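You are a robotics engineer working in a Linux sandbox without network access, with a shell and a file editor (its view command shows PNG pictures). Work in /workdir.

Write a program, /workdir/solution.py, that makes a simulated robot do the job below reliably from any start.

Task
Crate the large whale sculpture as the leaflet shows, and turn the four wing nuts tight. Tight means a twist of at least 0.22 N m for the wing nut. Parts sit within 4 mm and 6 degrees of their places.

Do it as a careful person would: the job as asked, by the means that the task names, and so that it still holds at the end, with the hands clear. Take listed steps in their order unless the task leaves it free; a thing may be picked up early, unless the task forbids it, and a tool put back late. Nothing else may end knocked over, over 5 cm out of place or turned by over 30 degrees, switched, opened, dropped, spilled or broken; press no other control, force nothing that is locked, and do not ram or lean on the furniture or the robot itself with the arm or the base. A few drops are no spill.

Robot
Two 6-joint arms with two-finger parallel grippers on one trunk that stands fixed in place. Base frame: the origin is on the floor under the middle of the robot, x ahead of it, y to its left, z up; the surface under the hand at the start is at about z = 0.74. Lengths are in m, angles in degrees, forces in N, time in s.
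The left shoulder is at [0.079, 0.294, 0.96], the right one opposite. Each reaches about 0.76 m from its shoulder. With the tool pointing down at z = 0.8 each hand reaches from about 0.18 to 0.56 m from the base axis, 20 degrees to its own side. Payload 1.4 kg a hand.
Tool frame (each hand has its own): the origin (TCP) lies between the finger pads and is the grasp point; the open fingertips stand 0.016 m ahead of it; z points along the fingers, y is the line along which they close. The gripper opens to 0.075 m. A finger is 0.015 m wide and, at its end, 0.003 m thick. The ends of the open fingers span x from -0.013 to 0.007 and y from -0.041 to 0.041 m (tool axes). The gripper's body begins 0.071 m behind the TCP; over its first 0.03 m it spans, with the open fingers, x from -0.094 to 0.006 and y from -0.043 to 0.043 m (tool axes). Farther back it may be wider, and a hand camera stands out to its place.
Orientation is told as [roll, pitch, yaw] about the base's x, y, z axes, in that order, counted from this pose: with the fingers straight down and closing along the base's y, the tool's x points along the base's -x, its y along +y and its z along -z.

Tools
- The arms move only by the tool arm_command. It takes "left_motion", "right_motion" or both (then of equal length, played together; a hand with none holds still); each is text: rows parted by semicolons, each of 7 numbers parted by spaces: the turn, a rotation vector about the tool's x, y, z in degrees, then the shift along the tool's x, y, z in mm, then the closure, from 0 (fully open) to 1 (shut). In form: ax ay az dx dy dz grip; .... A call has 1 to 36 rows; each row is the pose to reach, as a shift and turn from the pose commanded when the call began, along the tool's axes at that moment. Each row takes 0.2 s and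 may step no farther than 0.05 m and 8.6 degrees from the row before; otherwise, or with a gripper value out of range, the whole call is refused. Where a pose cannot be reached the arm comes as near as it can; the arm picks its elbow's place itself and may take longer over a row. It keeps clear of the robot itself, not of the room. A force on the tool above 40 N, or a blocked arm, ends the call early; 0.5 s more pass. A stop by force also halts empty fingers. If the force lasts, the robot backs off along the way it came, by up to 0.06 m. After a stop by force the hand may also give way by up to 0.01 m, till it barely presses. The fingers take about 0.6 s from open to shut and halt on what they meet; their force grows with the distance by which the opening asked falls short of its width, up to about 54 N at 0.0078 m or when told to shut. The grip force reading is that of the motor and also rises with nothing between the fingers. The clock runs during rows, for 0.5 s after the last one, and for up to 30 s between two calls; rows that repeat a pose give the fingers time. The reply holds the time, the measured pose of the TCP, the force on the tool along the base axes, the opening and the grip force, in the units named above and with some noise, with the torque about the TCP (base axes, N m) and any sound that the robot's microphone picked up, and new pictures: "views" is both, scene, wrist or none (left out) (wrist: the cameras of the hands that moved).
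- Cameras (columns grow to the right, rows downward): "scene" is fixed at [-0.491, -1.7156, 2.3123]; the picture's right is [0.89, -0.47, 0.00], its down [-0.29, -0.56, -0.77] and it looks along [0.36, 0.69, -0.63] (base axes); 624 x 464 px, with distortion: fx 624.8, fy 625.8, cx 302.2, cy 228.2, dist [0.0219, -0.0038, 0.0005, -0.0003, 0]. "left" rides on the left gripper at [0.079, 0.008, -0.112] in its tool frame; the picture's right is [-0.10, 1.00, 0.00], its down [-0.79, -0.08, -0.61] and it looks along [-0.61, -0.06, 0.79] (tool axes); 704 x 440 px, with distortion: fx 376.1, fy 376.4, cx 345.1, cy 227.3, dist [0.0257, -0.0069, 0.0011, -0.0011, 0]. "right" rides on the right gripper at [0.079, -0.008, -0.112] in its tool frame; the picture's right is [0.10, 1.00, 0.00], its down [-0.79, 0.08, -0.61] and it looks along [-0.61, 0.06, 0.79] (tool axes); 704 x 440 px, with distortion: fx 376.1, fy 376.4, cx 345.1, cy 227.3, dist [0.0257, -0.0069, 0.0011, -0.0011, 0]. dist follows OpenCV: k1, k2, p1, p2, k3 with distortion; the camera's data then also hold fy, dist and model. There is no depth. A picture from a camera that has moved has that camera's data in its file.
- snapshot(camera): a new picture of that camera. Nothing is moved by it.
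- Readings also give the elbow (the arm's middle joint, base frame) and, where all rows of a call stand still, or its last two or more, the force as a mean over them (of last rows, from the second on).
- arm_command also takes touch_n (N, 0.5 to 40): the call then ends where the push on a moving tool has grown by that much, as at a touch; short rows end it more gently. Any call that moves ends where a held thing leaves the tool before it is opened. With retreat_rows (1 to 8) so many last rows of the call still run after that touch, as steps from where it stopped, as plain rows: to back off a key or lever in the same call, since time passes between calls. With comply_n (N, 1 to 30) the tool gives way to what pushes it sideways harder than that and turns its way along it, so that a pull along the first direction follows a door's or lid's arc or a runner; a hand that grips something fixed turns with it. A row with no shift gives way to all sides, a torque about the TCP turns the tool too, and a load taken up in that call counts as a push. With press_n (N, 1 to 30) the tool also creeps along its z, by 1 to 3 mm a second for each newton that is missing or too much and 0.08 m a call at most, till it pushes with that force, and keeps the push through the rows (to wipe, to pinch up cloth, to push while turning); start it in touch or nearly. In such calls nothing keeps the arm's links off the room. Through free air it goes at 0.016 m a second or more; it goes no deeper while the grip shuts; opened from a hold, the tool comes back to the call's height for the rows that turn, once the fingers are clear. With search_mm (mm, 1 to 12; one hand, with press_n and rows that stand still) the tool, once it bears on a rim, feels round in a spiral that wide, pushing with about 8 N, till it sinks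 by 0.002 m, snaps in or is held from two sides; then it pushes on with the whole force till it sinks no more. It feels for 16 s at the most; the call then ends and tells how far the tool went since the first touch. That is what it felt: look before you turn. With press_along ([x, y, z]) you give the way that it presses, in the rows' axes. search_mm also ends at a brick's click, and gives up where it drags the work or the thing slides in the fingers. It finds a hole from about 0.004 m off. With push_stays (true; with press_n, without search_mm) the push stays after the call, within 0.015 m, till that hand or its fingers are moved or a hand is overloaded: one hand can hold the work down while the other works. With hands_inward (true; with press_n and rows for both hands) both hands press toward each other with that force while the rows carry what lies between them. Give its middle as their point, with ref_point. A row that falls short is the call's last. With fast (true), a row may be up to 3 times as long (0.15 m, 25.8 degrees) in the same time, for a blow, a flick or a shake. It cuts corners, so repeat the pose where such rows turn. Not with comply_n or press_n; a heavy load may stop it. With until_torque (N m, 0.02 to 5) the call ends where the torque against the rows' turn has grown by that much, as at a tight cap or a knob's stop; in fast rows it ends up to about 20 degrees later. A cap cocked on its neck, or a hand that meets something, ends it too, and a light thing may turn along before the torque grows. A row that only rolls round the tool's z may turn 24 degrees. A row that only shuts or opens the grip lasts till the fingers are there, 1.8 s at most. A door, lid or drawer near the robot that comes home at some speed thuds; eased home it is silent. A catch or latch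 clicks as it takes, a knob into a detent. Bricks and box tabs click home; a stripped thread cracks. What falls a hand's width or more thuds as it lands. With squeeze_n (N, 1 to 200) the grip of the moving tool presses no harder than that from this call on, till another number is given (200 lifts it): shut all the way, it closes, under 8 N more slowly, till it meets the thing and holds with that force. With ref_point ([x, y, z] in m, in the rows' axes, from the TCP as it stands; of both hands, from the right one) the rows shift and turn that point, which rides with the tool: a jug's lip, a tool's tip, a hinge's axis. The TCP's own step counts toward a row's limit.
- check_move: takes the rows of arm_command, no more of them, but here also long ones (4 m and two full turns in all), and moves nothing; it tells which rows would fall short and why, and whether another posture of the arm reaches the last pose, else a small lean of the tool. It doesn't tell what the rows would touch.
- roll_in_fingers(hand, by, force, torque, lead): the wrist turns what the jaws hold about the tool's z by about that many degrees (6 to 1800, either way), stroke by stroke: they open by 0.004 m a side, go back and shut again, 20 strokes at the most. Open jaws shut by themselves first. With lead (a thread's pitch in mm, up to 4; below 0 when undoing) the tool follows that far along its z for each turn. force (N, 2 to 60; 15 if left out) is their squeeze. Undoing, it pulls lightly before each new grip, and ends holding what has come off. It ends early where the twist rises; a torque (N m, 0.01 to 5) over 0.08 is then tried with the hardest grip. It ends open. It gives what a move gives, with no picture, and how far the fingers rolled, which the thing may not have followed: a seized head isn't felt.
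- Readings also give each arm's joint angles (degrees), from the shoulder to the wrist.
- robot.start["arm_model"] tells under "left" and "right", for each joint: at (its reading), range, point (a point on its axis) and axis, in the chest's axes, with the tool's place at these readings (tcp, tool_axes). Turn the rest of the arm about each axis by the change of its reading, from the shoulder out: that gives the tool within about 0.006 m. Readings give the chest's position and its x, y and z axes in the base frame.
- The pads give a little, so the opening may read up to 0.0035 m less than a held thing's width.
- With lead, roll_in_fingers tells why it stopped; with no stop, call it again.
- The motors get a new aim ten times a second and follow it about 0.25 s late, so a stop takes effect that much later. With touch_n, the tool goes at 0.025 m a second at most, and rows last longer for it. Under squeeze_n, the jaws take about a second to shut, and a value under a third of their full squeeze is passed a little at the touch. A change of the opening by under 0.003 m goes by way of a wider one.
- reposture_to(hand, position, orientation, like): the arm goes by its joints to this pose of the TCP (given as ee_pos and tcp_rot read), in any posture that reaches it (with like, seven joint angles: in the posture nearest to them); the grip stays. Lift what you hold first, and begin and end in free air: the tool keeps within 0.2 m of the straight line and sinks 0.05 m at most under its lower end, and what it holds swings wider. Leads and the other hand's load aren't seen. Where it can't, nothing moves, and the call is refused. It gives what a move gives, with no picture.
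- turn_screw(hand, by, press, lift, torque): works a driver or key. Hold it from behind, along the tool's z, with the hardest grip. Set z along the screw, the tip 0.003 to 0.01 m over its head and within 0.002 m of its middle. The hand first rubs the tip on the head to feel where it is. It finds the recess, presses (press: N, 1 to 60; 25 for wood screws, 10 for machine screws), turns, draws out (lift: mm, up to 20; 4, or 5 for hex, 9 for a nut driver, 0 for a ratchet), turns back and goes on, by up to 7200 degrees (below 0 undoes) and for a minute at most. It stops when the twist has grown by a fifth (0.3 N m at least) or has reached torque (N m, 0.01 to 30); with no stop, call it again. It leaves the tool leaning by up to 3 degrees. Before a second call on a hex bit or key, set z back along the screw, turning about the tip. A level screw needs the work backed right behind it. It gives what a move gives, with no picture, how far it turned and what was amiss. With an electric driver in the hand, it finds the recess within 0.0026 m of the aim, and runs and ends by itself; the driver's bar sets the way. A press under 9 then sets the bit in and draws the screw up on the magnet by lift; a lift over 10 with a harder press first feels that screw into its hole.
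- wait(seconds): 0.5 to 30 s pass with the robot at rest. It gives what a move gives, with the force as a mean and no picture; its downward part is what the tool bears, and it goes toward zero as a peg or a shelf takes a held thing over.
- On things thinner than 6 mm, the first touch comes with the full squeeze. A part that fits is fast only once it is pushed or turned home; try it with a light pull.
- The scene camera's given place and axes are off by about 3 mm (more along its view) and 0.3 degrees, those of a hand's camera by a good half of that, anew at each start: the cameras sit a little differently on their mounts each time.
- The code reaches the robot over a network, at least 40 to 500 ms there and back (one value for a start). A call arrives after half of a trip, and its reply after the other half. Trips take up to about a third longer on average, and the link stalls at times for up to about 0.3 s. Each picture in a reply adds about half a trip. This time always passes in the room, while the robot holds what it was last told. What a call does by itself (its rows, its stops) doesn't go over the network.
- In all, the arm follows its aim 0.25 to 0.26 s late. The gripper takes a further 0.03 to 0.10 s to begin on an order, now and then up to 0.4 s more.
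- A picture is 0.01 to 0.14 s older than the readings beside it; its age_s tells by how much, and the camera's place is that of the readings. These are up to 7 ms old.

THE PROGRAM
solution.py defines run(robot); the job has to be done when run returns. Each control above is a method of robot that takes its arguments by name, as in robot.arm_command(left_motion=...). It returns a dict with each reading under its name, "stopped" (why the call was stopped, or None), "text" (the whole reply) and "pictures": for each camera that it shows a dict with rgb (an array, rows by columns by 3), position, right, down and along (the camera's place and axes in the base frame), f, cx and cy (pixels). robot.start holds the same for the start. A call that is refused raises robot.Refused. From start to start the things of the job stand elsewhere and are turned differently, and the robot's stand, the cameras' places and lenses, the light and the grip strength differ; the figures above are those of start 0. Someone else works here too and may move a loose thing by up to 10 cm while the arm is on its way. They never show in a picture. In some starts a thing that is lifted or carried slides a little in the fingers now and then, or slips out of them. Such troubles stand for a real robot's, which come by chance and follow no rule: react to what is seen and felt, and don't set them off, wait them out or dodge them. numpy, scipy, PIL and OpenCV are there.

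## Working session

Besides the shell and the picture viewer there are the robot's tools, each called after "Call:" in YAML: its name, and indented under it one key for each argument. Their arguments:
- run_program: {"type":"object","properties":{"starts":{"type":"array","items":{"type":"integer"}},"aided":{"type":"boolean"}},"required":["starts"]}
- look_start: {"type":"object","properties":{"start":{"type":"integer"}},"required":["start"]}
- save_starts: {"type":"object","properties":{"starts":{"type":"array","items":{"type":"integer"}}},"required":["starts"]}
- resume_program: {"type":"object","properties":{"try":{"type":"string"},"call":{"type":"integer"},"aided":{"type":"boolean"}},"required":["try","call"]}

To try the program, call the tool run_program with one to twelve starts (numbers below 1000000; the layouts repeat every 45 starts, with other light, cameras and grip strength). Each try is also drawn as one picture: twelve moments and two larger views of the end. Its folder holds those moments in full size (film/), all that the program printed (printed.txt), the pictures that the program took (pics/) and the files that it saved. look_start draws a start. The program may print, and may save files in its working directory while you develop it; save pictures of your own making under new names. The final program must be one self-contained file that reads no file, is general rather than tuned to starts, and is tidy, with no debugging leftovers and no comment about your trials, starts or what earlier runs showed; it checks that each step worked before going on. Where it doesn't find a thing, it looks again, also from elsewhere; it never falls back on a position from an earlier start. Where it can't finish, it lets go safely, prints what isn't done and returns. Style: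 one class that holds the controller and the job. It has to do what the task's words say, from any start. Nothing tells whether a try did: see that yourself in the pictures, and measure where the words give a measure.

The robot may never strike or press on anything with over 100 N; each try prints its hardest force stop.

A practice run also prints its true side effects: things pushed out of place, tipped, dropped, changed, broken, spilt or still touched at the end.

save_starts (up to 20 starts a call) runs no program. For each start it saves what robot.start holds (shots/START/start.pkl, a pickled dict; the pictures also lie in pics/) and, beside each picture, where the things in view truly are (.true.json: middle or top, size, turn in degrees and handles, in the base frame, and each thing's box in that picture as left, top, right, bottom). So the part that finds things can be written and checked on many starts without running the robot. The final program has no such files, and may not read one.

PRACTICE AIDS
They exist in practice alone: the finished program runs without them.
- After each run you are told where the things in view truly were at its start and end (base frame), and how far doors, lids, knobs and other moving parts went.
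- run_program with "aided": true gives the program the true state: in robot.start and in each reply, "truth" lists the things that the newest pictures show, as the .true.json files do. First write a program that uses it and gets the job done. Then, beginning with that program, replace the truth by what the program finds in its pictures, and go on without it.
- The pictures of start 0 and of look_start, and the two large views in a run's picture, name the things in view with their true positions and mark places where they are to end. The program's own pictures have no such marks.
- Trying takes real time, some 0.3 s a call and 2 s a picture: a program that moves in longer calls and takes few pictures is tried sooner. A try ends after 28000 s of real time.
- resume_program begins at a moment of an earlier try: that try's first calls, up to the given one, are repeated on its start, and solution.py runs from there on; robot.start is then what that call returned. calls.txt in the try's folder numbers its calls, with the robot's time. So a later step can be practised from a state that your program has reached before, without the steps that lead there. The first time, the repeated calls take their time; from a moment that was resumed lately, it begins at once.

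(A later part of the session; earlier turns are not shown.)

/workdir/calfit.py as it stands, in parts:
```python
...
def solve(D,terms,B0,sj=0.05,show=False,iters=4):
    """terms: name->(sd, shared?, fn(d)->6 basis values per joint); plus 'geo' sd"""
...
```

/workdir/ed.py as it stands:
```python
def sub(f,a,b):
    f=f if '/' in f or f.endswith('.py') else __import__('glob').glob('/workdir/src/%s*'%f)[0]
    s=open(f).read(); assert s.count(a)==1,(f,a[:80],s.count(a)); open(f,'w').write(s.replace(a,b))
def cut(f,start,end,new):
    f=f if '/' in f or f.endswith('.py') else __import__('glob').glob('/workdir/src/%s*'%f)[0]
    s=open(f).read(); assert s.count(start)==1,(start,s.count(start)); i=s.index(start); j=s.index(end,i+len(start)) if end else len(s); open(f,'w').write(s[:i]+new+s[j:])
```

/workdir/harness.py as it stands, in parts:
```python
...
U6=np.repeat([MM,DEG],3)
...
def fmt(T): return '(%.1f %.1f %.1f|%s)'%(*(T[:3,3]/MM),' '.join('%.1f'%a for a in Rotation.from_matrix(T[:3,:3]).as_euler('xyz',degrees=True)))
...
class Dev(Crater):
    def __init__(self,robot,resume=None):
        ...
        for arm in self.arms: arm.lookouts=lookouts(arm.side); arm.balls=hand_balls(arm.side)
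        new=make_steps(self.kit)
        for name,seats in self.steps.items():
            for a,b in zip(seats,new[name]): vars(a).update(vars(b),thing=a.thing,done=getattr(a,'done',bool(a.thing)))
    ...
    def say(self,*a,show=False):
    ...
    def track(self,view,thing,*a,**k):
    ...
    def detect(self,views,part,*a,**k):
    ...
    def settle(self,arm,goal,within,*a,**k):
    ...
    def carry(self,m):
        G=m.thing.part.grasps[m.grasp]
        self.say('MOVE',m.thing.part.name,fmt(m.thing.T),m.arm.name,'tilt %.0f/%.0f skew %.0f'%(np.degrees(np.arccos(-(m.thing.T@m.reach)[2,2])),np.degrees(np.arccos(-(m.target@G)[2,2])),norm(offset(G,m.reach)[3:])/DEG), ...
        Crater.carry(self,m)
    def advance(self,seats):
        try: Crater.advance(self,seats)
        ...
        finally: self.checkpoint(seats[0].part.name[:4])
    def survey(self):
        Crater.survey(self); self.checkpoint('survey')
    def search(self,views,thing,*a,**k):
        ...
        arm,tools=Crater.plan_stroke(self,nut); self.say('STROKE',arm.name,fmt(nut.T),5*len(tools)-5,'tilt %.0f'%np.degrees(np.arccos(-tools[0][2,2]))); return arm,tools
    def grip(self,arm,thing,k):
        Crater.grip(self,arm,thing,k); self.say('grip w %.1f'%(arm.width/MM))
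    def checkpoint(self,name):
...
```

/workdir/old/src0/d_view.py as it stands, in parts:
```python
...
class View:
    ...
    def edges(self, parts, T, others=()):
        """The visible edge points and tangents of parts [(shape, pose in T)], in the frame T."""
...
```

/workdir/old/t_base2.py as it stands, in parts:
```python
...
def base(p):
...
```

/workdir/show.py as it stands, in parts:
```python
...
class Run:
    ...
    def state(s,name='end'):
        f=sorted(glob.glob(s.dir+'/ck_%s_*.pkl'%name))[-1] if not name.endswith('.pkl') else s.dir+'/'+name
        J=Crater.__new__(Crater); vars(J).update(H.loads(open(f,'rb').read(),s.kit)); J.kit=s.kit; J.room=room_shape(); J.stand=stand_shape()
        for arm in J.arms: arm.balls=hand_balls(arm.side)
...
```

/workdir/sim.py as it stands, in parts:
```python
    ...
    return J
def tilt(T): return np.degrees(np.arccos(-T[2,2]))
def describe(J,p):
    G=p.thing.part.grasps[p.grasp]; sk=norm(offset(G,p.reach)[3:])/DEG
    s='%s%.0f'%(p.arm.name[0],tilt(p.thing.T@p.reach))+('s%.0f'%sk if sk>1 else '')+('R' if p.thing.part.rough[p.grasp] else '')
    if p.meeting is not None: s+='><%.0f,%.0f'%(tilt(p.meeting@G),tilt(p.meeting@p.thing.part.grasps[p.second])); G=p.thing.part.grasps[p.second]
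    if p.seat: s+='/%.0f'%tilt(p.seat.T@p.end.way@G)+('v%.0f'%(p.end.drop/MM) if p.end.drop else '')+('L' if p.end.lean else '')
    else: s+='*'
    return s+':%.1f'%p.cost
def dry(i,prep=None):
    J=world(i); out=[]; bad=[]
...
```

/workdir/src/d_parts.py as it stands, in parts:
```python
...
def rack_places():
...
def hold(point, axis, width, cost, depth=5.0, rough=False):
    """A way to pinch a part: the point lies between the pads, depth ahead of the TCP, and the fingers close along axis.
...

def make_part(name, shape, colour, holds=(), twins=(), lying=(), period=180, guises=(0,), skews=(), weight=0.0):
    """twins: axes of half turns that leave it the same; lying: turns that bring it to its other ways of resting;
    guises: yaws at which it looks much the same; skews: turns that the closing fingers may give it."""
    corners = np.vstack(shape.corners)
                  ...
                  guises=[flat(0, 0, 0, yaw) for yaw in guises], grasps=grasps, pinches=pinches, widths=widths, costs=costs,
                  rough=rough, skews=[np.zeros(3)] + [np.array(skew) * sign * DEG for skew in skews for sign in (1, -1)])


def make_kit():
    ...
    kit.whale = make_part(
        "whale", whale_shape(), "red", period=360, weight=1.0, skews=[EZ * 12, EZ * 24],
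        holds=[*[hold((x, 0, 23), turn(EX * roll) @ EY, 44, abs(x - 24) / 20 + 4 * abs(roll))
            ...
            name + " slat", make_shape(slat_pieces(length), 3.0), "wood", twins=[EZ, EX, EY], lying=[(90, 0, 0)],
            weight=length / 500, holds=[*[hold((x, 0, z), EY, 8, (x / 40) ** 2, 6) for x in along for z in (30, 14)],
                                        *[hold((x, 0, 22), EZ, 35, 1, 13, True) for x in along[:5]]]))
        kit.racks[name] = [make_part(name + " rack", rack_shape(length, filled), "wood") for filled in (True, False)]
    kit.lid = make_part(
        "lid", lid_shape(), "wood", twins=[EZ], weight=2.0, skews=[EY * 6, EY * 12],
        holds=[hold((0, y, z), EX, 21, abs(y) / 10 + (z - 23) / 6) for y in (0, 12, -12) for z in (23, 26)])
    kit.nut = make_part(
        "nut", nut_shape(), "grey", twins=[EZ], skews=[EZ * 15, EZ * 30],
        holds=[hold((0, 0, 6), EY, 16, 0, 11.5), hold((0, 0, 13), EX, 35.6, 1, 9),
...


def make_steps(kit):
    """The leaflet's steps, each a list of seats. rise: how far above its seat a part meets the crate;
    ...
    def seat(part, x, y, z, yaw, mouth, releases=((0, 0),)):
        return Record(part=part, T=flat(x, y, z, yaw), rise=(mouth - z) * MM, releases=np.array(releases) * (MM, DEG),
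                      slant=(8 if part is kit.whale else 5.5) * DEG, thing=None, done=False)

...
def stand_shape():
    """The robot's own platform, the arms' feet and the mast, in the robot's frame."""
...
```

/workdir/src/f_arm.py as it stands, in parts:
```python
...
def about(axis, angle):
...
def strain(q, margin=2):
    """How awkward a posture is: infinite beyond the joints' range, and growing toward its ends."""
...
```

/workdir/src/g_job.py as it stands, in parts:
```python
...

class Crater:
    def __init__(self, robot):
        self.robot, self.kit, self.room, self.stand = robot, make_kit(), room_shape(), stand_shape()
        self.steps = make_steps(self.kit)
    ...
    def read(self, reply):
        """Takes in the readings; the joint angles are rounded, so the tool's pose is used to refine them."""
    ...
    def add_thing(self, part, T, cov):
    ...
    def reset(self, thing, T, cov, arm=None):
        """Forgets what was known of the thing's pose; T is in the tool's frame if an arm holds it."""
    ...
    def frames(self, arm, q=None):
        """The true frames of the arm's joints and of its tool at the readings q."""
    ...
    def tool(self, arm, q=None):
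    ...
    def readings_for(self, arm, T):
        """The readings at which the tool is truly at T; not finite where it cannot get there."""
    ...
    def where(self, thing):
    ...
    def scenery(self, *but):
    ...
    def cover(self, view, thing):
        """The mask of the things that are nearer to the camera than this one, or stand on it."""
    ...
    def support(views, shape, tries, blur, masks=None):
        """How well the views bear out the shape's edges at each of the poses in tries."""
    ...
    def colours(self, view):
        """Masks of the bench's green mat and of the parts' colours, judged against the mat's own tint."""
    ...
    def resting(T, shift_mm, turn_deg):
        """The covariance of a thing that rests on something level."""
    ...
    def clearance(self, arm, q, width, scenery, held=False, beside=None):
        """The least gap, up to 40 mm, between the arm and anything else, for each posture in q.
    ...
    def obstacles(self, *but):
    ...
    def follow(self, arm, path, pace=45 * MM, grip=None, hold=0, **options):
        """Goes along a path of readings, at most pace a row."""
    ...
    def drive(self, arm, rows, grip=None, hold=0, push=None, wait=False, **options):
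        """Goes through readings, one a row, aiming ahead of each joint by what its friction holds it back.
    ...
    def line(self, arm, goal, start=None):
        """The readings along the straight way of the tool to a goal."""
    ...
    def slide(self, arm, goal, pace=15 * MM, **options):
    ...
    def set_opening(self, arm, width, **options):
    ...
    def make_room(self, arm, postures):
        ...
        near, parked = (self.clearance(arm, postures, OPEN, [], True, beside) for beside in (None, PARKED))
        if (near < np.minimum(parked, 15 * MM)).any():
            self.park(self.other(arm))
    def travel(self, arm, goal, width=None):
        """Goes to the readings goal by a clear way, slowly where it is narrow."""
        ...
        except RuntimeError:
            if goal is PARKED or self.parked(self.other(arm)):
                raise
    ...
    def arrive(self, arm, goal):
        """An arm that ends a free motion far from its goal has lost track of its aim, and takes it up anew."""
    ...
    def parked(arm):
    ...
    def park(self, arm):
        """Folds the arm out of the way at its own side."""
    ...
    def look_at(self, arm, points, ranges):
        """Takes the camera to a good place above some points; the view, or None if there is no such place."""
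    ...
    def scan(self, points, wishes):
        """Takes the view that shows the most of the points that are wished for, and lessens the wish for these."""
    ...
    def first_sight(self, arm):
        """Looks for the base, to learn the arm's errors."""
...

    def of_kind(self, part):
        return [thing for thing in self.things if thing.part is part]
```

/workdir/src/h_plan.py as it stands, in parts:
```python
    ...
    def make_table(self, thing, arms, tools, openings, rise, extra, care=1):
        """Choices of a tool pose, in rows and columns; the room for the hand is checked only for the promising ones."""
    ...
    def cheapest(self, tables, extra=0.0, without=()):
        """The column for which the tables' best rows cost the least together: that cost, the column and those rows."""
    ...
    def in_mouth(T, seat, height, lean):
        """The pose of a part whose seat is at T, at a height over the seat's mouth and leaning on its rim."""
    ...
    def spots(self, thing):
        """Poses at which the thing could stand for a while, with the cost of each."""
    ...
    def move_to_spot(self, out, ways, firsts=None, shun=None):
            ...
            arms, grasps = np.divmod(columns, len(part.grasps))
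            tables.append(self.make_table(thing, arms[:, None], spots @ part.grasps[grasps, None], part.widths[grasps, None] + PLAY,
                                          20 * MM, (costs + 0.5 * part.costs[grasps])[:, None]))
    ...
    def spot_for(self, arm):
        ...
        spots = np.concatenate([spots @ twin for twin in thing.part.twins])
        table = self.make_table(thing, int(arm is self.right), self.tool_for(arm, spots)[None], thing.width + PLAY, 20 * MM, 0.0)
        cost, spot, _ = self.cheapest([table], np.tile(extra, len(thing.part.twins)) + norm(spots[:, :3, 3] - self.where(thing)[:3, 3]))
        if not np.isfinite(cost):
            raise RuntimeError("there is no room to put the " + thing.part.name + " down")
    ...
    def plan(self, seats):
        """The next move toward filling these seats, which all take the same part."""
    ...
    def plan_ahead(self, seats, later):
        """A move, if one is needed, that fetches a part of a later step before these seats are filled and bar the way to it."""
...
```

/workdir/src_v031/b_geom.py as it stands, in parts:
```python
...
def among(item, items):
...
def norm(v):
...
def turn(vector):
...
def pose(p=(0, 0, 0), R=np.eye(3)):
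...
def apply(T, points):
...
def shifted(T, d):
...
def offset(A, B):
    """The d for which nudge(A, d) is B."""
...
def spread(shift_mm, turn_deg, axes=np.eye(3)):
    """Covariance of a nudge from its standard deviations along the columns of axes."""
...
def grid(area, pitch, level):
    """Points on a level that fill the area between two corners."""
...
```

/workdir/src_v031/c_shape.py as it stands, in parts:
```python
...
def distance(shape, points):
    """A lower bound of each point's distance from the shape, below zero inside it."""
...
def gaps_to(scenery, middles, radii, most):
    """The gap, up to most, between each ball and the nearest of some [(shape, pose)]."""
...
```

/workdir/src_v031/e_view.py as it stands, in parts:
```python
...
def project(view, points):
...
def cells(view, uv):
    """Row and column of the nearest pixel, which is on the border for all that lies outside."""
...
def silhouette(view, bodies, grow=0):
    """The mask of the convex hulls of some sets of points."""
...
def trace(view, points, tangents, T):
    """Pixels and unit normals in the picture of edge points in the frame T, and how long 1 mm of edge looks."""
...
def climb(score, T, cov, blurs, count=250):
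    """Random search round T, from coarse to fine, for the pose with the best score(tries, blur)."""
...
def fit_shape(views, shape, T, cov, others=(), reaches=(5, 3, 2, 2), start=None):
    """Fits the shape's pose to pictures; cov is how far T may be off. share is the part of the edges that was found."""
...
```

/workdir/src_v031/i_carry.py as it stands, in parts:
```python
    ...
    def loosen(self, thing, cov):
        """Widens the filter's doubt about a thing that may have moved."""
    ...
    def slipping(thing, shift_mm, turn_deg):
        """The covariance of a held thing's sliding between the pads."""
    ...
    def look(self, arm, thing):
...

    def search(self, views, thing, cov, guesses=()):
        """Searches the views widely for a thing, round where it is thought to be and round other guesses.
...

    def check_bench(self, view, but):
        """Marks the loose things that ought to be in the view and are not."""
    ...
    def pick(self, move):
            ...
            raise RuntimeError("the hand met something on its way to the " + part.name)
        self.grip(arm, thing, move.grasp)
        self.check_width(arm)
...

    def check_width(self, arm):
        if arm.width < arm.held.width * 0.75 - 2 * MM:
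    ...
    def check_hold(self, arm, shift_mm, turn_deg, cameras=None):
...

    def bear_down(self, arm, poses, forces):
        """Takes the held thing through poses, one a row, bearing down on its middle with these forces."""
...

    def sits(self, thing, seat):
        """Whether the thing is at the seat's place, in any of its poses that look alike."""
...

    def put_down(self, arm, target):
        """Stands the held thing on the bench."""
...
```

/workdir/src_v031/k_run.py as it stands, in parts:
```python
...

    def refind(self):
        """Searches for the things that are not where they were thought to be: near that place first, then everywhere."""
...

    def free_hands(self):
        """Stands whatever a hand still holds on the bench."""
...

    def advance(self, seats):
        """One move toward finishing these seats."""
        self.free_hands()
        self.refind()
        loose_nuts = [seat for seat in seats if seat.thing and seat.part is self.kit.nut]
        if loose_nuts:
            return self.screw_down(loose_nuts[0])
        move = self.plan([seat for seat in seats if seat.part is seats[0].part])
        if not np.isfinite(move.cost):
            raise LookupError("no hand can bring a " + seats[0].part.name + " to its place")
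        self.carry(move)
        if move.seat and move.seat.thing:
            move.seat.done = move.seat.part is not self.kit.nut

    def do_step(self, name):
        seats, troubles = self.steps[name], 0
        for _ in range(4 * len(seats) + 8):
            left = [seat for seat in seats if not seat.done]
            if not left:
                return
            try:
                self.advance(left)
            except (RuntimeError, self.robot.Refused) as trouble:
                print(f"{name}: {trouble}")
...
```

```bash
cd /workdir; python - <<'E'
from ed import *
cut('i_','    def search(self, views','    def check_bench','''    def search(self, views, thing, cov, guesses=(), likely=None):
        """Searches the views widely for a thing, round where it is thought to be and round other guesses; likely is a pose
        that stands unless another is clearly better. The filter follows the outcome; tells whether that is a sure find."""
        shape, others, fits = thing.part.shape, self.scenery(thing), []
        for view in views:
            view.T = self.tool(view.arm) @ view.arm.mount
        masks = [view.free & 1 - self.cover(view, thing) for view in views]

        def fit_near(T, cov, searches):
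            starts = [climb(lambda tries, blur: self.support(views, shape, tries, blur, masks), T, cov * size, blurs)[0]
                      for size, blurs in searches]
            found = [fit_shape(views, shape, T, cov, others, (3, 2, 2), start) for start in [T, *starts]]
            for fit in found:
                step = offset(T, fit.T)
                fit.merit = fit.share * fit.seen / (fit.seen + 10) - 0.005 * step @ np.linalg.solve(cov, step)
            return found

        if likely is not None:
            snug = spread(thing.part.snug[:3], thing.part.snug[3:])
            favourite = max(fit_near(likely, snug, [(1, (2, 1))]), key=lambda fit: fit.merit)
            favourite.merit += 0.1
            fits.append(favourite)
        cov = cov + spread(0.3, 0.1)
        for T in [self.where(thing), *guesses] if not fits or favourite.merit < 0.95 else ():
            fits += [fit for fit in fit_near(T, cov, ((0.2, (4, 2, 1)), (1, (8, 4, 2, 1)), (1, (4, 2, 1))))
                     if gaps_to(others, apply(fit.T, shape.edges[::2, :3]), 0.0, 1 * MM).min() > -2.2 * MM]
        best = max(fits, key=lambda fit: fit.merit, default=Record(share=0.0))
        self.note(views[0].arm, "search %s" % ["%.2f/%.0f" % (f.share, f.seen) for f in fits[:1] + [best] if f.share], np.zeros(0))
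        favoured = likely is not None and best is favourite
        if best.share < (0.52 if favoured else 0.6) or best.seen < 10:
            return False
        self.reset(thing, inv(self.tool(thing.arm)) @ best.T if thing.arm else best.T, snug if favoured else cov, thing.arm)
        return favoured or self.agree([self.track(view, thing, start=self.where(thing)) for view in views])

    @staticmethod
    def agree(fits):
        """Whether some view has found the thing and none that shows it well has failed to."""
        return any(fit.found for fit in fits) and all(fit.share > 0.68 or fit.seen < 25 for fit in fits)

''')
cut('i_','        self.grip(arm, thing, move.grasp)','    def check_width','''        seen = inv(self.tool(arm)) @ thing.T
        self.set_opening(arm, 0.0)
        self.claim(arm, thing, move.grasp)
        self.check_width(arm)
        self.slide(arm, shifted(self.tool(arm), EZ * move.lift), 12 * MM)
        if arm.width > thing.width + 2 * MM:
            self.reset(thing, seen, spread(1.5, 5), arm)
            raise RuntimeError("the " + part.name + " sits askew in the fingers")
        self.check_hold(arm, 1.0, 2.0)

    def claim(self, arm, thing, k):
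        """The shut fingers are taken to have squared the thing between them."""
        part, seen = thing.part, inv(self.tool(arm)) @ self.where(thing)
        planned, thing.pinch, thing.width = inv(part.grasps[k]), part.pinches[k], part.widths[k]
        shift = (apply(seen, thing.pinch) - apply(planned, thing.pinch)) * (1, 0, 1)
        thing.seat, arm.held = None, thing
        self.reset(thing, shifted(planned, shift), spread(0.4, 0.6), arm)
        self.loosen(thing, self.slipping(thing, 0.6, 1.0))

    def hand_over(self, giver, meeting, k):
        """Holds the thing out at the meeting pose, where the other hand takes it by its grasp k."""
        taker, thing = self.other(giver), giver.held
        grasp, width = thing.part.grasps[k], thing.part.widths[k]
        self.park(taker)
        self.travel(giver, self.readings_for(giver, self.tool_for(giver, meeting)))
        self.check_hold(giver, 1.5, 3.0)
        self.travel(taker, self.readings_for(taker, self.where(thing) @ grasp @ pose(EZ * -1.5 * STANDOFF)), width + 1.3 * PLAY)
        for back in (0.7 * STANDOFF, 0):
            self.check_hold(giver, 0.3, 0.5, [giver, taker])
            self.slide(taker, self.where(thing) @ grasp @ pose(EZ * -back), 8 * MM)
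        self.settle(taker, self.where(thing) @ grasp, 1 * MM, tries=2)
        self.set_opening(taker, 0.0)
        if not 0.75 * width - 2 * MM < taker.width < width + 2 * MM:
            self.set_opening(taker, width + 2 * PLAY)
            self.back_off(taker)
            raise RuntimeError("the " + taker.name + " hand did not get hold of the " + thing.part.name)
        self.set_opening(giver, thing.width + PLAY)
        giver.held = None
        self.claim(taker, thing, k)
        self.back_off(giver, 1.5 * STANDOFF)
        self.check_hold(taker, 1.5, 3.0, [giver, taker])

''')
cut('i_','    def bear_down(self','    def sits(self','''    def bear(self, arm, poses, points, forces):
        """Takes the held thing through poses, one a row, while it bears with forces on these points of each row."""
        tools = self.tool_for(arm, poses)
        torques = np.cross(points - tools[:, None, :3, 3], forces)
        if self.drive(arm, self.readings_for(arm, tools), push=np.c_[forces.sum(1), torques.sum(1)]):
            raise RuntimeError("the " + arm.name + " arm was stopped with the " + arm.held.part.name)

    def bear_down(self, arm, poses, forces):
        self.bear(arm, poses, apply(poses, arm.held.part.shape.middle)[:, None], np.outer(forces, -EZ)[:, None])

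    def misses(self, thing, seat, way):
        """Where the two ends of a held thing's foot are, relative to their places in the mouth of its seat."""
        ends = np.outer((-1, 1), EX) * (seat.part.shape.half[0] if seat.part is not self.kit.nut else 3 * MM)
        return apply(inv(self.in_mouth(self.true_seat(seat), seat, 0, 0)) @ self.where(thing) @ inv(way), ends) - ends

    def dip_rows(self, seat, end, corner):
        """The poses in which a part goes into its seat by this lower corner first, and the points and forces with which it bears."""
        sx, sy = corner
        keys = np.cumsum(DIP[:, 0])
        rows = np.stack([np.interp(np.arange(keys[-1] + 1), keys, column) for column in DIP[:, 1:].T], 1)
        heights, gaps, short, share = np.maximum(rows[:, :2] * MM, -seat.rise), rows[:, 2:4] * MM, rows[:, 4] * MM, rows[:, 5]
        corners = seat.part.shape.half * [(sx, sy, 0), (-sx, sy, 0)]
        length = norm(corners[0] - corners[1])
        T = (about(2, sx * sy * np.diff(gaps)[:, 0] / length) @ about(1, sx * np.diff(heights)[:, 0] / length)
             @ about(0, -sy * ROLL * share + end.lean * (1 - share)))
        T = shifted(T, corners[0] + np.c_[-sx * short, -sy * gaps[:, 0], heights[:, 0]] - apply(T, corners[0]))
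        mouth = self.in_mouth(self.true_seat(seat), seat, 0, 0)
        forces = np.insert(rows[:, 6:], 3, 0, 1).reshape(-1, 2, 3) * (sx, sy, -1) @ mouth[:3, :3].T
        return mouth @ T @ end.way, apply(mouth @ T, corners), forces

    def dip_corners(self, arm, seat, end):
        """The corners by which the arm can bring its part into the seat, the handiest first."""
        corners, costs = [(sx, sy) for sx in (1, -1) for sy in (1, -1) if sy * end.lean <= 0], []
        for corner in corners:
            poses, points, _ = self.dip_rows(seat, end, corner)
            postures = self.readings_for(arm, self.tool_for(arm, poses[:-3:3]))
            gap = self.clearance(arm, postures, arm.width, self.obstacles(), beside=PARKED).min()
            lever = norm(points[0, 0] - self.where(arm.held)[:3, 3] * 0 - apply(poses[0], arm.held.pinch))
            costs.append(strain(postures, -90).max() + max(6 - gap / MM, 0) / 3 + 5 * lever)
        return [corners[k] for k in np.argsort(costs) if costs[k] < min(costs) + 1.5]

    def dip(self, arm, seat, end, cameras, corners):
        """Feeds a flat part into its seat. The joints stick and slip by more than its play, so it is tipped, set in by one
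        corner and pushed against the seat's walls, and only then righted."""
        thing, depth = arm.held, min(0.66 * seat.rise, 6 * MM)
        for attempt in range(8):
            poses, points, forces = self.dip_rows(seat, end, corners[attempt % len(corners)])
            if attempt:
                self.slide(arm, shifted(self.tool(arm), EZ * max(8 * MM - self.misses(thing, seat, end.way)[:, 2].min(), 0)), 6 * MM)
                self.slide(arm, self.tool_for(arm, shifted(poses[0], EZ * 4 * MM)), 8 * MM)
                self.check_hold(arm, 0.5, 1.0, cameras)
            levers = norm((points - apply(poses, thing.pinch)[:, None]) * (1, 1, 0))
            forces[..., 2] *= np.minimum(1, 0.09 / levers)
            self.bear(arm, poses, points, forces)
            self.note(arm, "felt", self.misses(thing, seat, end.way))
            self.check_hold(arm, 0.5, 1.0, cameras)
            miss = self.misses(thing, seat, end.way)
            self.note(arm, "dip %s" % (corners[attempt % len(corners)],), miss)
            if (miss[:, 2] < -depth).all() and (np.abs(miss[:, :2]) < 3.5 * MM).all():
                return
        raise RuntimeError("the " + thing.part.name + " does not go into its place")

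    def peck(self, arm, seat, way, cameras):
        """Sets a part lightly on its rods, again and again and round about the aim, till it goes on."""
        thing, lead, mouth = arm.held, np.zeros(3), self.in_mouth(seat.T, seat, 0, 0)
        shares = np.array([0, 0, 0.2, 0.4, 0.6, 0.75, 0.9, 1, 1])
        for attempt in range(25):
            miss = self.misses(thing, seat, way)
            self.note(arm, "peck", miss)
            if (miss[:, 2] < -1.8 * MM).all() and (np.abs(miss[:, :2]) < 3.5 * MM).all():
                return
            if not attempt or np.abs(miss[:, :2]).max() > 8 * MM:
                self.slide(arm, shifted(self.tool(arm), EZ * max(8 * MM - miss[:, 2].min(), 0)), 6 * MM) if attempt else None
                self.slide(arm, self.tool_for(arm, shifted(mouth @ way, EZ * 5 * MM)), 6 * MM)
                self.check_hold(arm, 0.15, 0.15, cameras)
                miss, lead = self.misses(thing, seat, way), np.zeros(3)
            aside = turn(EZ * 2.4 * attempt) @ EX * 0.3 * MM * np.sqrt(max(attempt - 2, 0) % 14)
            poses = mouth @ pose(aside + lead + np.outer(4 - 7 * shares, EZ) * MM) @ way
            poses[0] = shifted(self.where(thing), EZ * max(3 * MM - miss[:, 2].min(), 0))
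            self.bear_down(arm, poses, np.clip(2.5 * shares - 1.5, 0, 1) * 3)
            if self.misses(thing, seat, way)[:, 2].mean() < -1.5 * MM or attempt % 3 == 2:
                self.check_hold(arm, 0.5, 1.0, cameras)
            lead = np.clip(lead - 0.35 * (self.misses(thing, seat, way).mean(0) - aside) * (1, 1, 0), -3 * MM, 3 * MM)
        raise RuntimeError("the " + thing.part.name + " does not go into its place")

    def note(self, *arguments):
        pass

    def let_go(self, arm, play=0.7 * PLAY):
        """Opens the fingers a little and draws them back."""
        self.set_opening(arm, arm.held.width + play)
        self.drop_claim(arm)
        self.back_off(arm)

    def back_off(self, arm, far=STANDOFF):
        path = self.line(arm, self.tool(arm) @ pose(EZ * -far))
        self.follow(arm, path, 10 * MM)
        self.arrive(arm, path[-1])

    def put_in(self, arm, seat, end):
        """Carries the held thing to its seat and lets it go there."""
        thing, way, middle = arm.held, end.way, seat.part.shape.middle
        corners = self.dip_corners(arm, seat, end) if self.is_slat(seat.part) or seat.part is self.kit.cradle else None
        above = shifted(self.dip_rows(seat, end, corners[0])[0][0], EZ * 6 * MM) if corners else shifted(seat.T @ way, EZ * (seat.rise + 12 * MM))
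        hover, low = self.tool_for(arm, above), self.tool_for(arm, self.in_mouth(seat.T, seat, end.drop - seat.rise, end.lean) @ way)
        cameras = self.post_helper(arm, shifted(seat.T @ way, EZ * seat.rise), np.array([low, low @ pose(EZ * -STANDOFF), hover]))
        self.travel(arm, self.readings_for(arm, hover))
        cameras = [camera for camera in cameras if camera is arm or not self.parked(camera)]
        self.check_hold(arm, 1.5, 3.0, cameras)
        if seat.part is self.kit.whale:
            self.slide(arm, self.tool_for(arm, shifted(seat.T, EZ * 6 * MM)), 6 * MM)
            self.check_hold(arm, 0.3, 0.5, cameras)
        elif corners:
            self.dip(arm, seat, end, cameras, corners)
        else:
            self.peck(arm, seat, way, cameras)
        top = (apply(self.where(thing), middle) - apply(seat.T, middle))[2]
        heights = np.r_[np.linspace(top, end.drop, 2 + int(abs(top - end.drop) / (5 * MM)))[1:], [end.drop] * 4]
        poses = np.array([self.in_mouth(self.true_seat(seat), seat, height - seat.rise, end.lean) @ way for height in heights])
        self.bear_down(arm, poses, np.r_[np.zeros(len(heights) - 4), 1.5, 3, 3, 0] * (end.drop == 0))
        self.note(arm, "bottom", offset(poses[-1], self.where(thing)).reshape(2, 3) * [[1], [MM / DEG]])
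        if seat.part is self.kit.nut:
            way = self.start_thread(arm, seat, way)
        self.let_go(arm)
        self.confirm(thing, seat, way, cameras)

    def confirm(self, thing, seat, way, cameras):
        """Sees where a thing that was let go has come to rest, and counts its seat as filled if that is the place."""
        for other in self.of_kind(self.kit.post) if self.is_slat(thing.part) else ():
            self.loosen(other, spread(0.3, 0.5))
        for other in [None, *self.arms]:
            if other and not self.look_at(other, apply(seat.T, seat.part.shape.middle + seat.part.shape.half * CUBE), (0.25, 0.32, 0.4)):
                continue
            views = [self.look(camera, thing) for camera in ([other] if other else cameras)]
            place = self.true_seat(seat) @ way
            hung = [shifted(place, EZ * height) for height in np.arange(0, (thing.T - place)[2, 3] - 6 * MM, 15 * MM)]
            thing.lost = not self.search(views, thing, spread(2.0, 3.0), hung or [place], place)
            self.note(cameras[-1], "left", offset(place, thing.T).reshape(2, 3) * [[1], [MM / DEG]])
            if not thing.lost and self.sits(thing, seat):
                self.reset(thing, thing.T, spread(0.3, 0.3))
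                thing.seat, seat.thing = seat, thing
                return

''')
cut('i_','    def put_down(self',None,'''    def put_down(self, arm, spot):
        """Stands the held thing on the bench."""
        thing = arm.held
        self.travel(arm, self.readings_for(arm, self.tool_for(arm, shifted(spot, EZ * 18 * MM))))
        self.check_hold(arm, 1.5, 3.0)
        self.bear_down(arm, shifted(spot, np.outer((14, 9, 5, 2, 0, 0, 0, 0, 0), EZ) * MM), (0, 0, 0, 0, 0.5, 1.5, 2, 2, 0.5))
        self.note(arm, "down", offset(spot, self.where(thing)).reshape(2, 3) * [[1], [MM / DEG]])
        self.let_go(arm, 2 * PLAY)
        self.reset(thing, pose((*thing.T[:2, 3], spot[2, 3]), spot[:3, :3]), self.resting(spot, 2, 2))
        thing.lost = not self.track(self.look(arm, thing), thing).found

    def carry(self, move):
        arm = move.arm
        self.pick(move)
        if move.meeting is not None:
            self.hand_over(arm, move.meeting, move.second)
            arm = self.other(arm)
        if move.seat:
            self.put_in(arm, move.seat, move.end)
        else:
            self.put_down(arm, move.spot)
''')
sub('i_',"points[0, 0] - self.where(arm.held)[:3, 3] * 0 - apply","points[0, 0] - apply")
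sub('i_',"""                self.slide(arm, shifted(self.tool(arm), EZ * max(8 * MM - miss[:, 2].min(), 0)), 6 * MM) if attempt else None
""","""                if attempt:
                    self.lift_out(arm, seat, way)
""")
sub('i_',"""                self.slide(arm, shifted(self.tool(arm), EZ * max(8 * MM - self.misses(thing, seat, end.way)[:, 2].min(), 0)), 6 * MM)
""","""                self.lift_out(arm, seat, end.way)
""")
sub('i_',"    def dip_rows(self","""    def lift_out(self, arm, seat, way):
        self.slide(arm, shifted(self.tool(arm), EZ * max(8 * MM - self.misses(arm.held, seat, way)[:, 2].min(), 0)), 6 * MM)

    def dip_rows(self""")
sub('g_',"\n\nclass Crater:","""ROLL = 12 * DEG                                         # how far a flat part leans as it is fed into its seat
# How it is fed in by its two low corners: the rows that each stage takes; the corners' heights, their gaps to the side wall
# and the first one's gap to the end wall (mm); the share of the roll; the first one's push on the end wall, on the side wall
# and downward, and the second one's on the side wall and downward (N).
DIP = np.array([(0, 6.0, 14.0, 3, 3.0, 2.5, 1.0, 0.0, 0.0, 0.0, 0.0, 0.0),
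                (2, 2.0, 10.0, 3, 3.0, 2.5, 1.0, 0.0, 0.0, 0.0, 0.0, 0.0),
                (2, -1.5, 7.0, 3, 3.0, 2.5, 1.0, 0.0, 0.0, 0.8, 0.0, 0.0),
                (1, -1.5, 7.0, 3, 3.0, 2.5, 1.0, 0.0, 0.0, 0.8, 0.0, 0.0),
                (2, -3.5, 5.5, 0, 2.5, 2.5, 1.0, 0.0, 1.8, 0.8, 0.0, 0.0),
                (1, -3.5, 5.5, 0, 2.5, 2.5, 1.0, 0.0, 1.8, 0.8, 0.0, 0.0),
                (2, -4.0, 5.0, 0, 2.5, 2.5, 1.0, 0.0, 0.6, 1.2, 0.0, 0.0),
                (2, -4.0, 5.0, 0, 2.5, 0.0, 1.0, 1.8, 0.4, 0.4, 0.0, 0.0),
                (1, -4.0, 5.0, 0, 2.5, 0.0, 1.0, 1.8, 0.4, 0.4, 0.0, 0.0),
                (3, -4.0, -1.5, 0, 2.5, 0.0, 1.0, 0.8, 0.4, 0.6, 0.0, 0.6),
                (2, -4.0, -3.5, 0, 0.0, 0.0, 1.0, 0.4, 0.4, 0.6, 1.5, 0.7),
                (1, -4.0, -3.5, 0, 0.0, 0.0, 1.0, 0.4, 0.4, 0.6, 1.5, 0.7),
                (3, -6.0, -6.0, 0, 0.0, 0.0, 0.5, 0.0, 0.4, 1.0, 0.4, 1.0),
                (3, -12.0, -12.0, 0, 0.0, 0.0, 0.0, 0.0, 0.0, 0.7, 0.0, 0.7),
                (1, -12.0, -12.0, 0, 0.0, 0.0, 0.0, 0.0, 0.0, 0.7, 0.0, 0.7)])


class Crater:""")
sub('g_',"        if (near < np.minimum(parked, 15 * MM)).any():","        if (near < np.minimum(parked, 15 * MM)).any() and not self.other(arm).held:")
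sub('g_',"if goal is PARKED or self.parked(self.other(arm)):","if goal is PARKED or self.parked(self.other(arm)) or self.other(arm).held:")
sub('d_',"skews=(), weight=0.0):","skews=(), weight=0.0,\n              snug=(0.7, 0.7, 0.6, 1.2, 1.2, 1.2)):")
sub('d_','''skews: turns that the closing fingers may give it."""''','''skews: turns that the closing fingers may give it;
    snug: how near to its seat it comes to rest, in millimetres and degrees."""''')
sub('d_',"rough=rough, skews","rough=rough, snug=np.array(snug), skews")
sub('d_','period=360, weight=1.0, skews=[EZ * 12, EZ * 24],','period=360, weight=1.0, skews=[EZ * 12, EZ * 24], snug=(1.5, 1, 1, 3, 3, 1.5),')
sub('d_',"weight=length / 500, holds=[*[hold((x, 0, z), EY, 8, (x / 40) ** 2, 6) for x in along for z in (30, 14)],\n                                        *[hold(",
 "weight=length / 500, snug=(0.7, 0.7, 0.6, 1.5, 0.4, 0.4),\n            holds=[*[hold((x, 0, z), EY, 8, (x / 40) ** 2, 6) for x in along for z in (30, 14)],\n                   *[hold(")
sub('d_','weight=2.0, skews=[EY * 6, EY * 12],','weight=2.0, skews=[EY * 6, EY * 12], snug=(0.7, 0.7, 0.6, 0.3, 0.3, 0.4),')
sub('d_','twins=[EZ], skews=[EZ * 15, EZ * 30],','twins=[EZ], skews=[EZ * 15, EZ * 30], snug=(0.6, 0.6, 1, 2, 2, 10),')
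sub('h_',"spots @ part.grasps[grasps, None], part.widths[grasps, None] + PLAY,","spots @ part.grasps[grasps, None], part.widths[grasps, None] + 2 * PLAY,")
cut('h_','        table = self.make_table(thing, int(arm is self.right)','        if not np.isfinite(cost):','''        table = self.make_table(thing, int(arm is self.right), self.tool_for(arm, spots)[None], thing.width + 2 * PLAY, 20 * MM, 0.0)
        far = 4 * norm(spots[:, :2, 3] - self.frames(arm)[0][:2, 3]) + norm(spots[:, :3, 3] - self.where(thing)[:3, 3])
        cost, spot, _ = self.cheapest([table], np.tile(extra, len(thing.part.twins)) + far)
''')
E
grep -n "self.grip\|\.grip(" src/*.py harness.py
```

```text
harness.py:76:        Crater.grip(self,arm,thing,k); self.say('grip w %.1f'%(arm.width/MM))
```

```bash
cd /workdir; python - <<'E'
from ed import *
sub('i_',"""        self.set_opening(giver, thing.width + PLAY)
        giver.held = None
        self.claim(taker, thing, k)
""","""        giver.held = None
        self.claim(taker, thing, k)
        self.set_opening(giver, giver.width + 1.2 * PLAY)
""")
cut('g_','    def survey(self):','    def of_kind(self','''    def inspect(self, views, parts, near, reach):
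        """Takes a close look at the likeliest place, within about reach of near, that is neither bare nor explained."""
        points = grid(self.bench, 4 * MM, (TABLE + 3) * MM)
        bodies = [apply(T, corners) for shape, T in self.scenery() for corners in shape.corners]
        worth, coloured = 1.0 * (gaps_to([(self.room, pose()), *self.scenery()], points, 0.0, 8 * MM) > 5 * MM), False
        for view in views:
            at, masks, known = cells(view, project(view, points)), self.colours(view), silhouette(view, bodies, 3)
            shown = (view.free[at] > 0) & (known[at] == 0)
            coloured = coloured | shown & np.any([masks[part.colour][at] for part in parts], 0)
            worth *= (1 - masks["mat"][at]) * np.where(shown & (norm(points - view.T[:3, 3]) < 0.28), 0.15, 1)
            worth *= np.where(norm(points - getattr(view, "target", EZ)) < 0.03, 0.1, 1)
        image = (worth * (0.3 + coloured)).reshape(len(np.unique(points[:, 1])), -1)
        worth = (cv2.GaussianBlur(image, (0, 0), 1.8) - 0.7 * cv2.GaussianBlur(image, (0, 0), 9)).ravel()
        target = points[(worth * np.exp(-(norm(points[:, :2] - near[:2]) / reach) ** 2)).argmax()]
        for arm in self.arms if target[1] > 0.06 else self.arms[::-1]:
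            if view := self.look_at(arm, target + CUBE * (0.02, 0.02, 0), (0.21, 0.26, 0.32, 0.4)):
                self.track(view, self.base)
                view.T, view.target = self.tool(arm) @ arm.mount, target
                return views.append(view)

    def survey(self):
        """Looks over the bench till all parts are found; those that are not count as lost."""
        kit, points = self.kit, grid(BENCH, 15 * MM, (TABLE + 2) * MM)
        wishes, views, missing = 1.0 * (distance(kit.base.shape, points) > 0), [], []
        for arm in self.arms:
            self.first_sight(arm)
        for looks in (9, 1, 2, 2, 2, 2):
            views += [self.scan(points, wishes) for _ in range(looks)]
            for _ in range(2 if missing else 0):
                self.inspect(views, missing, np.zeros(3), 0.5)
            fine = grid(BENCH, 5 * MM, TABLE * MM)
            bare = np.any([self.colours(view)["mat"][cells(view, project(view, fine))] for view in views], 0)
            self.bench = np.percentile(fine[bare, :2], (0.3, 99.7), 0)
            missing = self.identify(views)
            if not missing:
                break
            inside = (np.clip(points[:, :2], *self.bench) == points[:, :2]).all(1)
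            mat = np.any([self.colours(view)["mat"][cells(view, project(view, points))] for view in views], 0)
            wishes = np.where(mat, 0.05, 1) * inside * (gaps_to(self.scenery(), points, 0.0, 8 * MM) > 5 * MM) * (wishes + 0.05)
        for name, (filled, empty) in kit.racks.items():
            if among(filled, missing):
                raise LookupError("the rack of " + name + " slats cannot be found")
            rack = self.of_kind(filled)[0]
            rack.part = empty
            for place in rack_places():
                self.add_thing(getattr(kit, name), rack.T @ place, self.resting(rack.T, 3, 1))
        for part in missing:
            self.add_thing(part, pose(-EZ), spread(1, 1)).lost = True

    def identify(self, views):
        """Searches the views for the parts that are not yet known, the large ones first; gives those still missing."""
        kit = self.kit
        wanted = [(kit.racks["long"][0], 1), (kit.racks["short"][0], 1), (kit.lid, 1), (kit.whale, 1), (kit.post, 4),
                  (kit.cradle, 2), (kit.nut, 4)]
        for part, count in wanted:
            for rests in (part.rests[:1], part.rests[1:]):
                missing = count - len(self.of_kind(part))
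                for fit in self.detect(views, part, rests, self.bench + [[-0.015], [0.015]], missing) if missing and rests else ():
                    self.add_thing(part, fit.T, self.resting(fit.T, 3, 2))
        return [part for part, count in wanted for _ in range(count - len(self.of_kind(part)))]

''')
cut('k_','    def refind(self):','    def free_hands','''    def refind(self, thing):
        """Searches for a thing that is not where it was thought to be: near that place first, then everywhere."""
        points, part = grid(self.bench, 15 * MM, (TABLE + 2) * MM), thing.part
        was, views = thing.T[:3, 3].copy(), []
        self.reset(thing, pose(-EZ), spread(1, 1))
        wishes = np.exp(-(norm(points[:, :2] - was[:2]) / 0.11) ** 2)
        for reach in (0.14, 0.2, 0.3, 1.0, 1.0):
            views += [self.scan(points, wishes) for _ in range(2 if reach < 1 else 3)]
            for _ in range(0 if reach < 0.2 else 2):
                self.inspect(views, [part], was, reach)
            area = np.clip(was[:2] + [[-reach], [reach]], *self.bench + [[-0.015], [0.015]])
            places = [(area, TABLE * MM), (np.array([(-0.075, -0.13), (0.075, 0.13)]), 0.0)]
            found = [fit for rests in (part.rests[:1], part.rests[1:]) if rests
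                     for area, level in places for fit in self.detect(views, part, rests, area, level=level)]
            if found:
                T = max(found, key=lambda fit: fit.merit).T
                self.reset(thing, T, self.resting(T, 3, 2))
                thing.lost = False
                return
            wishes = wishes + 0.3 * (norm(points[:, :2] - was[:2]) < 1.5 * reach)

''')
cut('k_','    def advance(self','    def do_step','''    def advance(self, seats):
        """One move toward finishing these seats."""
        part = seats[0].part
        self.free_hands()
        for thing in [t for t in self.things if t.lost and (t.T[2, 3] > -0.5 or t.part is part)]:
            self.refind(thing)
            if thing.lost and thing.part is part:
                raise LookupError("a " + part.name + " cannot be found")
        loose_nuts = [seat for seat in seats if seat.thing and seat.part is self.kit.nut]
        if loose_nuts:
            return self.screw_down(loose_nuts[0])
        later = [seat for name in ("lid", "wing nuts") for seat in self.steps[name] if not seat.done and seat.part is not part]
        move = None if seats[0].foreseen else self.plan_ahead(seats, later)
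        for seat in seats if move is None else ():
            seat.foreseen = True
        move = move or self.plan([seat for seat in seats if seat.part is part])
        if not np.isfinite(move.cost):
            raise LookupError("no hand can bring a " + part.name + " to its place")
        self.carry(move)
        if move.seat and move.seat.thing:
            move.seat.done = part is not self.kit.nut

''')
sub('d_',"thing=None, done=False)","thing=None, done=False, foreseen=False)")
sub('harness.py',"""    def grip(self,arm,thing,k):
        Crater.grip(self,arm,thing,k); self.say('grip w %.1f'%(arm.width/MM))""","""    def claim(self,arm,thing,k):
        Crater.claim(self,arm,thing,k); self.say('grip w %.1f'%(arm.width/MM))""")
cut('harness.py',"        G=m.thing.part.grasps[m.grasp]\n","        Crater.carry","""        self.say('MOVE',m.thing.part.name,fmt(m.thing.T),describe(m),'pinch',m.thing.part.pinches[m.grasp]/MM,'to',fmt(m.seat.T if m.seat else m.spot))
""")
sub('harness.py',"SKIP=(","""def tilt(T): return np.degrees(np.arccos(-T[2,2]))
def describe(p):
    G=p.thing.part.grasps[p.grasp]; sk=norm(offset(G,p.reach)[3:])/DEG
    s='%s%.0f'%(p.arm.name[0],tilt(p.thing.T@p.reach))+('s%.0f'%sk if sk>1 else '')+('R' if p.thing.part.rough[p.grasp] else '')
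    if p.meeting is not None: s+='><%.0f,%.0f'%(tilt(p.meeting@G),tilt(p.meeting@p.thing.part.grasps[p.second])); G=p.thing.part.grasps[p.second]
    if p.seat: s+='/%.0f'%tilt(p.seat.T@p.end.way@G)+('v%.0f'%(p.end.drop/MM) if p.end.drop else '')+('L' if p.end.lean else '')
    else: s+='*'
    return s+':%.1f'%p.cost
SKIP=(""")
sub('harness.py',"        new=make_steps(self.kit)\n","        new=make_steps(self.kit); self.ghosts=[]\n")
sub('show.py',"J.stand=stand_shape()","J.stand=stand_shape(); J.ghosts=[]")
E
cat > t_conf.py <<'E'
# replays the confirm searches of old runs with the new code
from show import *
import re
for name in sys.argv[1:]:
    R=Run(name); J=R.state(); L=open(R.dir+'/trace.txt').read().split('\n')
    for k,l in enumerate(L):
        m=re.match(r'\[(\d+) \d+\] left ',l)
        if not m: continue
        n=int(m.group(1)); shots=[s for s in R.shots if n-3<=s['n']<=n][-2:]
        if len(shots)==2 and shots[0]['arm']==shots[1]['arm']: shots=shots[1:]
        mv=[x for x in L[:k] if 'MOVE' in x][-1]; pname=mv.split('MOVE ')[1].split(' (')[0]
        views=[R.view(s) for s in shots]; things=shots[-1]['things']
        tx,ty,tz=[float(x) for x in mv.split('seat (')[1].split('|')[0].split()]
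        cands=[s for st in J.steps.values() for s in st if s.part.name==pname]
        new=[s for st in make_steps(R.kit).values() for s in st if s.part.name==pname]
        tool=[e[4] for e in R.log if e[0]==n][0]
        idx=min([i for i,(p,T) in enumerate(things) if p.name==pname],key=lambda i:norm(apply(things[i][1],things[i][0].shape.middle)[:2]-np.array([tx,ty])*MM)-0.3*things[i][1][2,3]*0-0.1*apply(things[i][1],things[i][0].shape.middle)[2])
        p,T=things[idx]; others=[(q.shape,P) for i,(q,P) in enumerate(things) if i!=idx]
        seat=min(new,key=lambda s:norm(apply(s.T,p.shape.middle)-apply(T,p.shape.middle)))
        place=min([seat.T@tw for tw in p.twins],key=lambda P:norm(offset(P,T)[3:]))
        if pname=='nut': continue
        snug=spread(p.snug[:3],p.snug[3:]); out=[]
        for dz in (0,8):
            P=shifted(place,EZ*dz*MM)
            st=climb(lambda tries,blur:Crater.support(views,p.shape,tries,blur),P,snug,(2,1))[0]
            f=max((fit_shape(views,p.shape,P,snug,others,(3,2,2),s) for s in (P,st)),key=lambda f:f.share)
            out.append('%.2f/%.0f %s'%(f.share,f.seen,(offset(P,f.T)/U6).round(1) if not dz else ''))
        print(name[-2:],n,pname,len(views),'old',l.split('left ')[1].split('F')[0],'new',*out)
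E
python t_conf.py 031_start46 031_start47 031_start48 031_start56 031_start59 2>&1 | cut -c1-170
```

```text
46 60 cradle 2 old [ 0.1 -0.3  0.5] [-0.5  0.1  0.6]  new 0.87/149 [ 0.  -0.3  0.4 -0.3  0.2  0.6] 0.62/165 
46 97 cradle 2 old [0.5 1.1 0.2] [ 2.3 -0.1  0.4]  new 0.75/174 [ 0.5  0.1  0.2  0.5 -0.1  0.3] 0.53/193 
47 54 cradle 2 old [-0.2 -0.   0.9] [-0.   0.4 -0.6]  new 0.93/149 [ 0.1  0.1  0.7  0.   0.5 -0.4] 0.66/175 
48 81 cradle 2 old [-0.4  0.2  0.8] [ 0.3  1.  -0.3]  new 0.80/155 [-0.1  0.1  0.6  0.2  0.6 -0.3] 0.54/180 
48 110 cradle 2 old [ 0.3 -0.3  0.5] [-0.2  0.1 -0.7]  new 0.87/159 [ 0.3 -0.1  0.4  0.2  0.1 -0.5] 0.65/182 
48 133 whale 2 old [-0.1  0.  -0.6] [ 0.3 -3.2 -0.4]  new 0.77/247 [-0.  -0.  -0.5  0.3 -3.2 -0.3] 0.47/249 
48 158 post 2 old [-0.4  0.5  0.8] [-0.  -0.2 -0.4]  new 0.78/118 [-0.   0.1 -0.  -0.1 -0.1  0.8] 0.71/111 
48 183 post 2 old [ 0.5  0.5 -0.2] [ 0. -0. -2.]  new 0.93/246 [ 0.4  0.4 -0.2  0.   0.1 -1.8] 0.79/254 
48 208 post 2 old [-0.3  0.1  0.4] [-0.3  0.  -0.8]  new 0.92/217 [-0.3  0.1  0.3 -0.3  0.  -0.7] 0.79/227 
48 233 post 2 old [0.2 0.4 0.3] [ 0.   0.1 -0.1]  new 0.92/210 [0.  0.4 0.3 0.  0.1 0.1] 0.75/255 
48 255 long slat 1 old [ 1.3  0.6 -3.7] [ 0.1  0.6 -0. ]  new 0.90/115 [ 0.1  0.3 -0.3 -0.6 -0.  -0. ] 0.77/108 
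48 284 long slat 2 old [ 1.2  0.8 -1.2] [ 0.   0.6 -0.2]  new 0.81/149 [ 0.   0.4 -0.1 -0.6  0.  -0.1] 0.73/141 
48 308 long slat 1 old [0.  3.1 0.2] [-4.2  0.2 -0.1]  new 0.40/89 [-0.   0.   0.  -0.  -0.   0.3] 0.43/81 
48 331 long slat 1 old [-0.3  0.1  1.7] [ 0.1 -0.9  0.7]  new 0.51/89 [ 0.  -0.5 -0.1  1.6  0.  -0. ] 0.82/81 
48 367 short slat 2 old [-2.3 -0.1  0.8] [ 1.1 -0.2 -0.2]  new 0.00/0 [0. 0. 0. 0. 0. 0.] 0.10/10 
48 407 short slat 2 old [ 0.  -4.2  0.1] [ 0.8 -2.8 -7.2]  new 0.38/12 [ 0.  -0.2 -0.   0.6 -0.   0. ] 0.36/35 
48 586 short slat 2 old [0.6 0.3 0.1] [0.4 0.1 0.5]  new 0.95/56 [0.2 0.  0.2 0.1 0.2 0.1] 0.48/63 
56 57 cradle 2 old [0.5 0.3 0.4] [ 1.3 -0.  -0.1]  new 0.96/179 [ 0.3 -0.5  0.6 -0.1  0.1 -0. ] 0.55/231 
56 93 cradle 2 old [ 0.1 -0.1  0.7] [ 0.2 -0.4  0.5]  new 0.98/154 [ 0.1 -0.1  0.6  0.1 -0.4  0.5] 0.60/183 
56 132 whale 2 old [-1.4  1.1 -0.4] [ 2.1 -3.8 -1.1]  new 0.67/272 [-1.2  0.7  0.3  2.  -3.2  0.6] 0.42/266 
59 65 cradle 2 old [-0.3 -0.   1.1] [0.2 1.  0. ]  new 0.90/143 [0.1 0.  0.7 0.3 0.8 0.1] 0.71/165 
```

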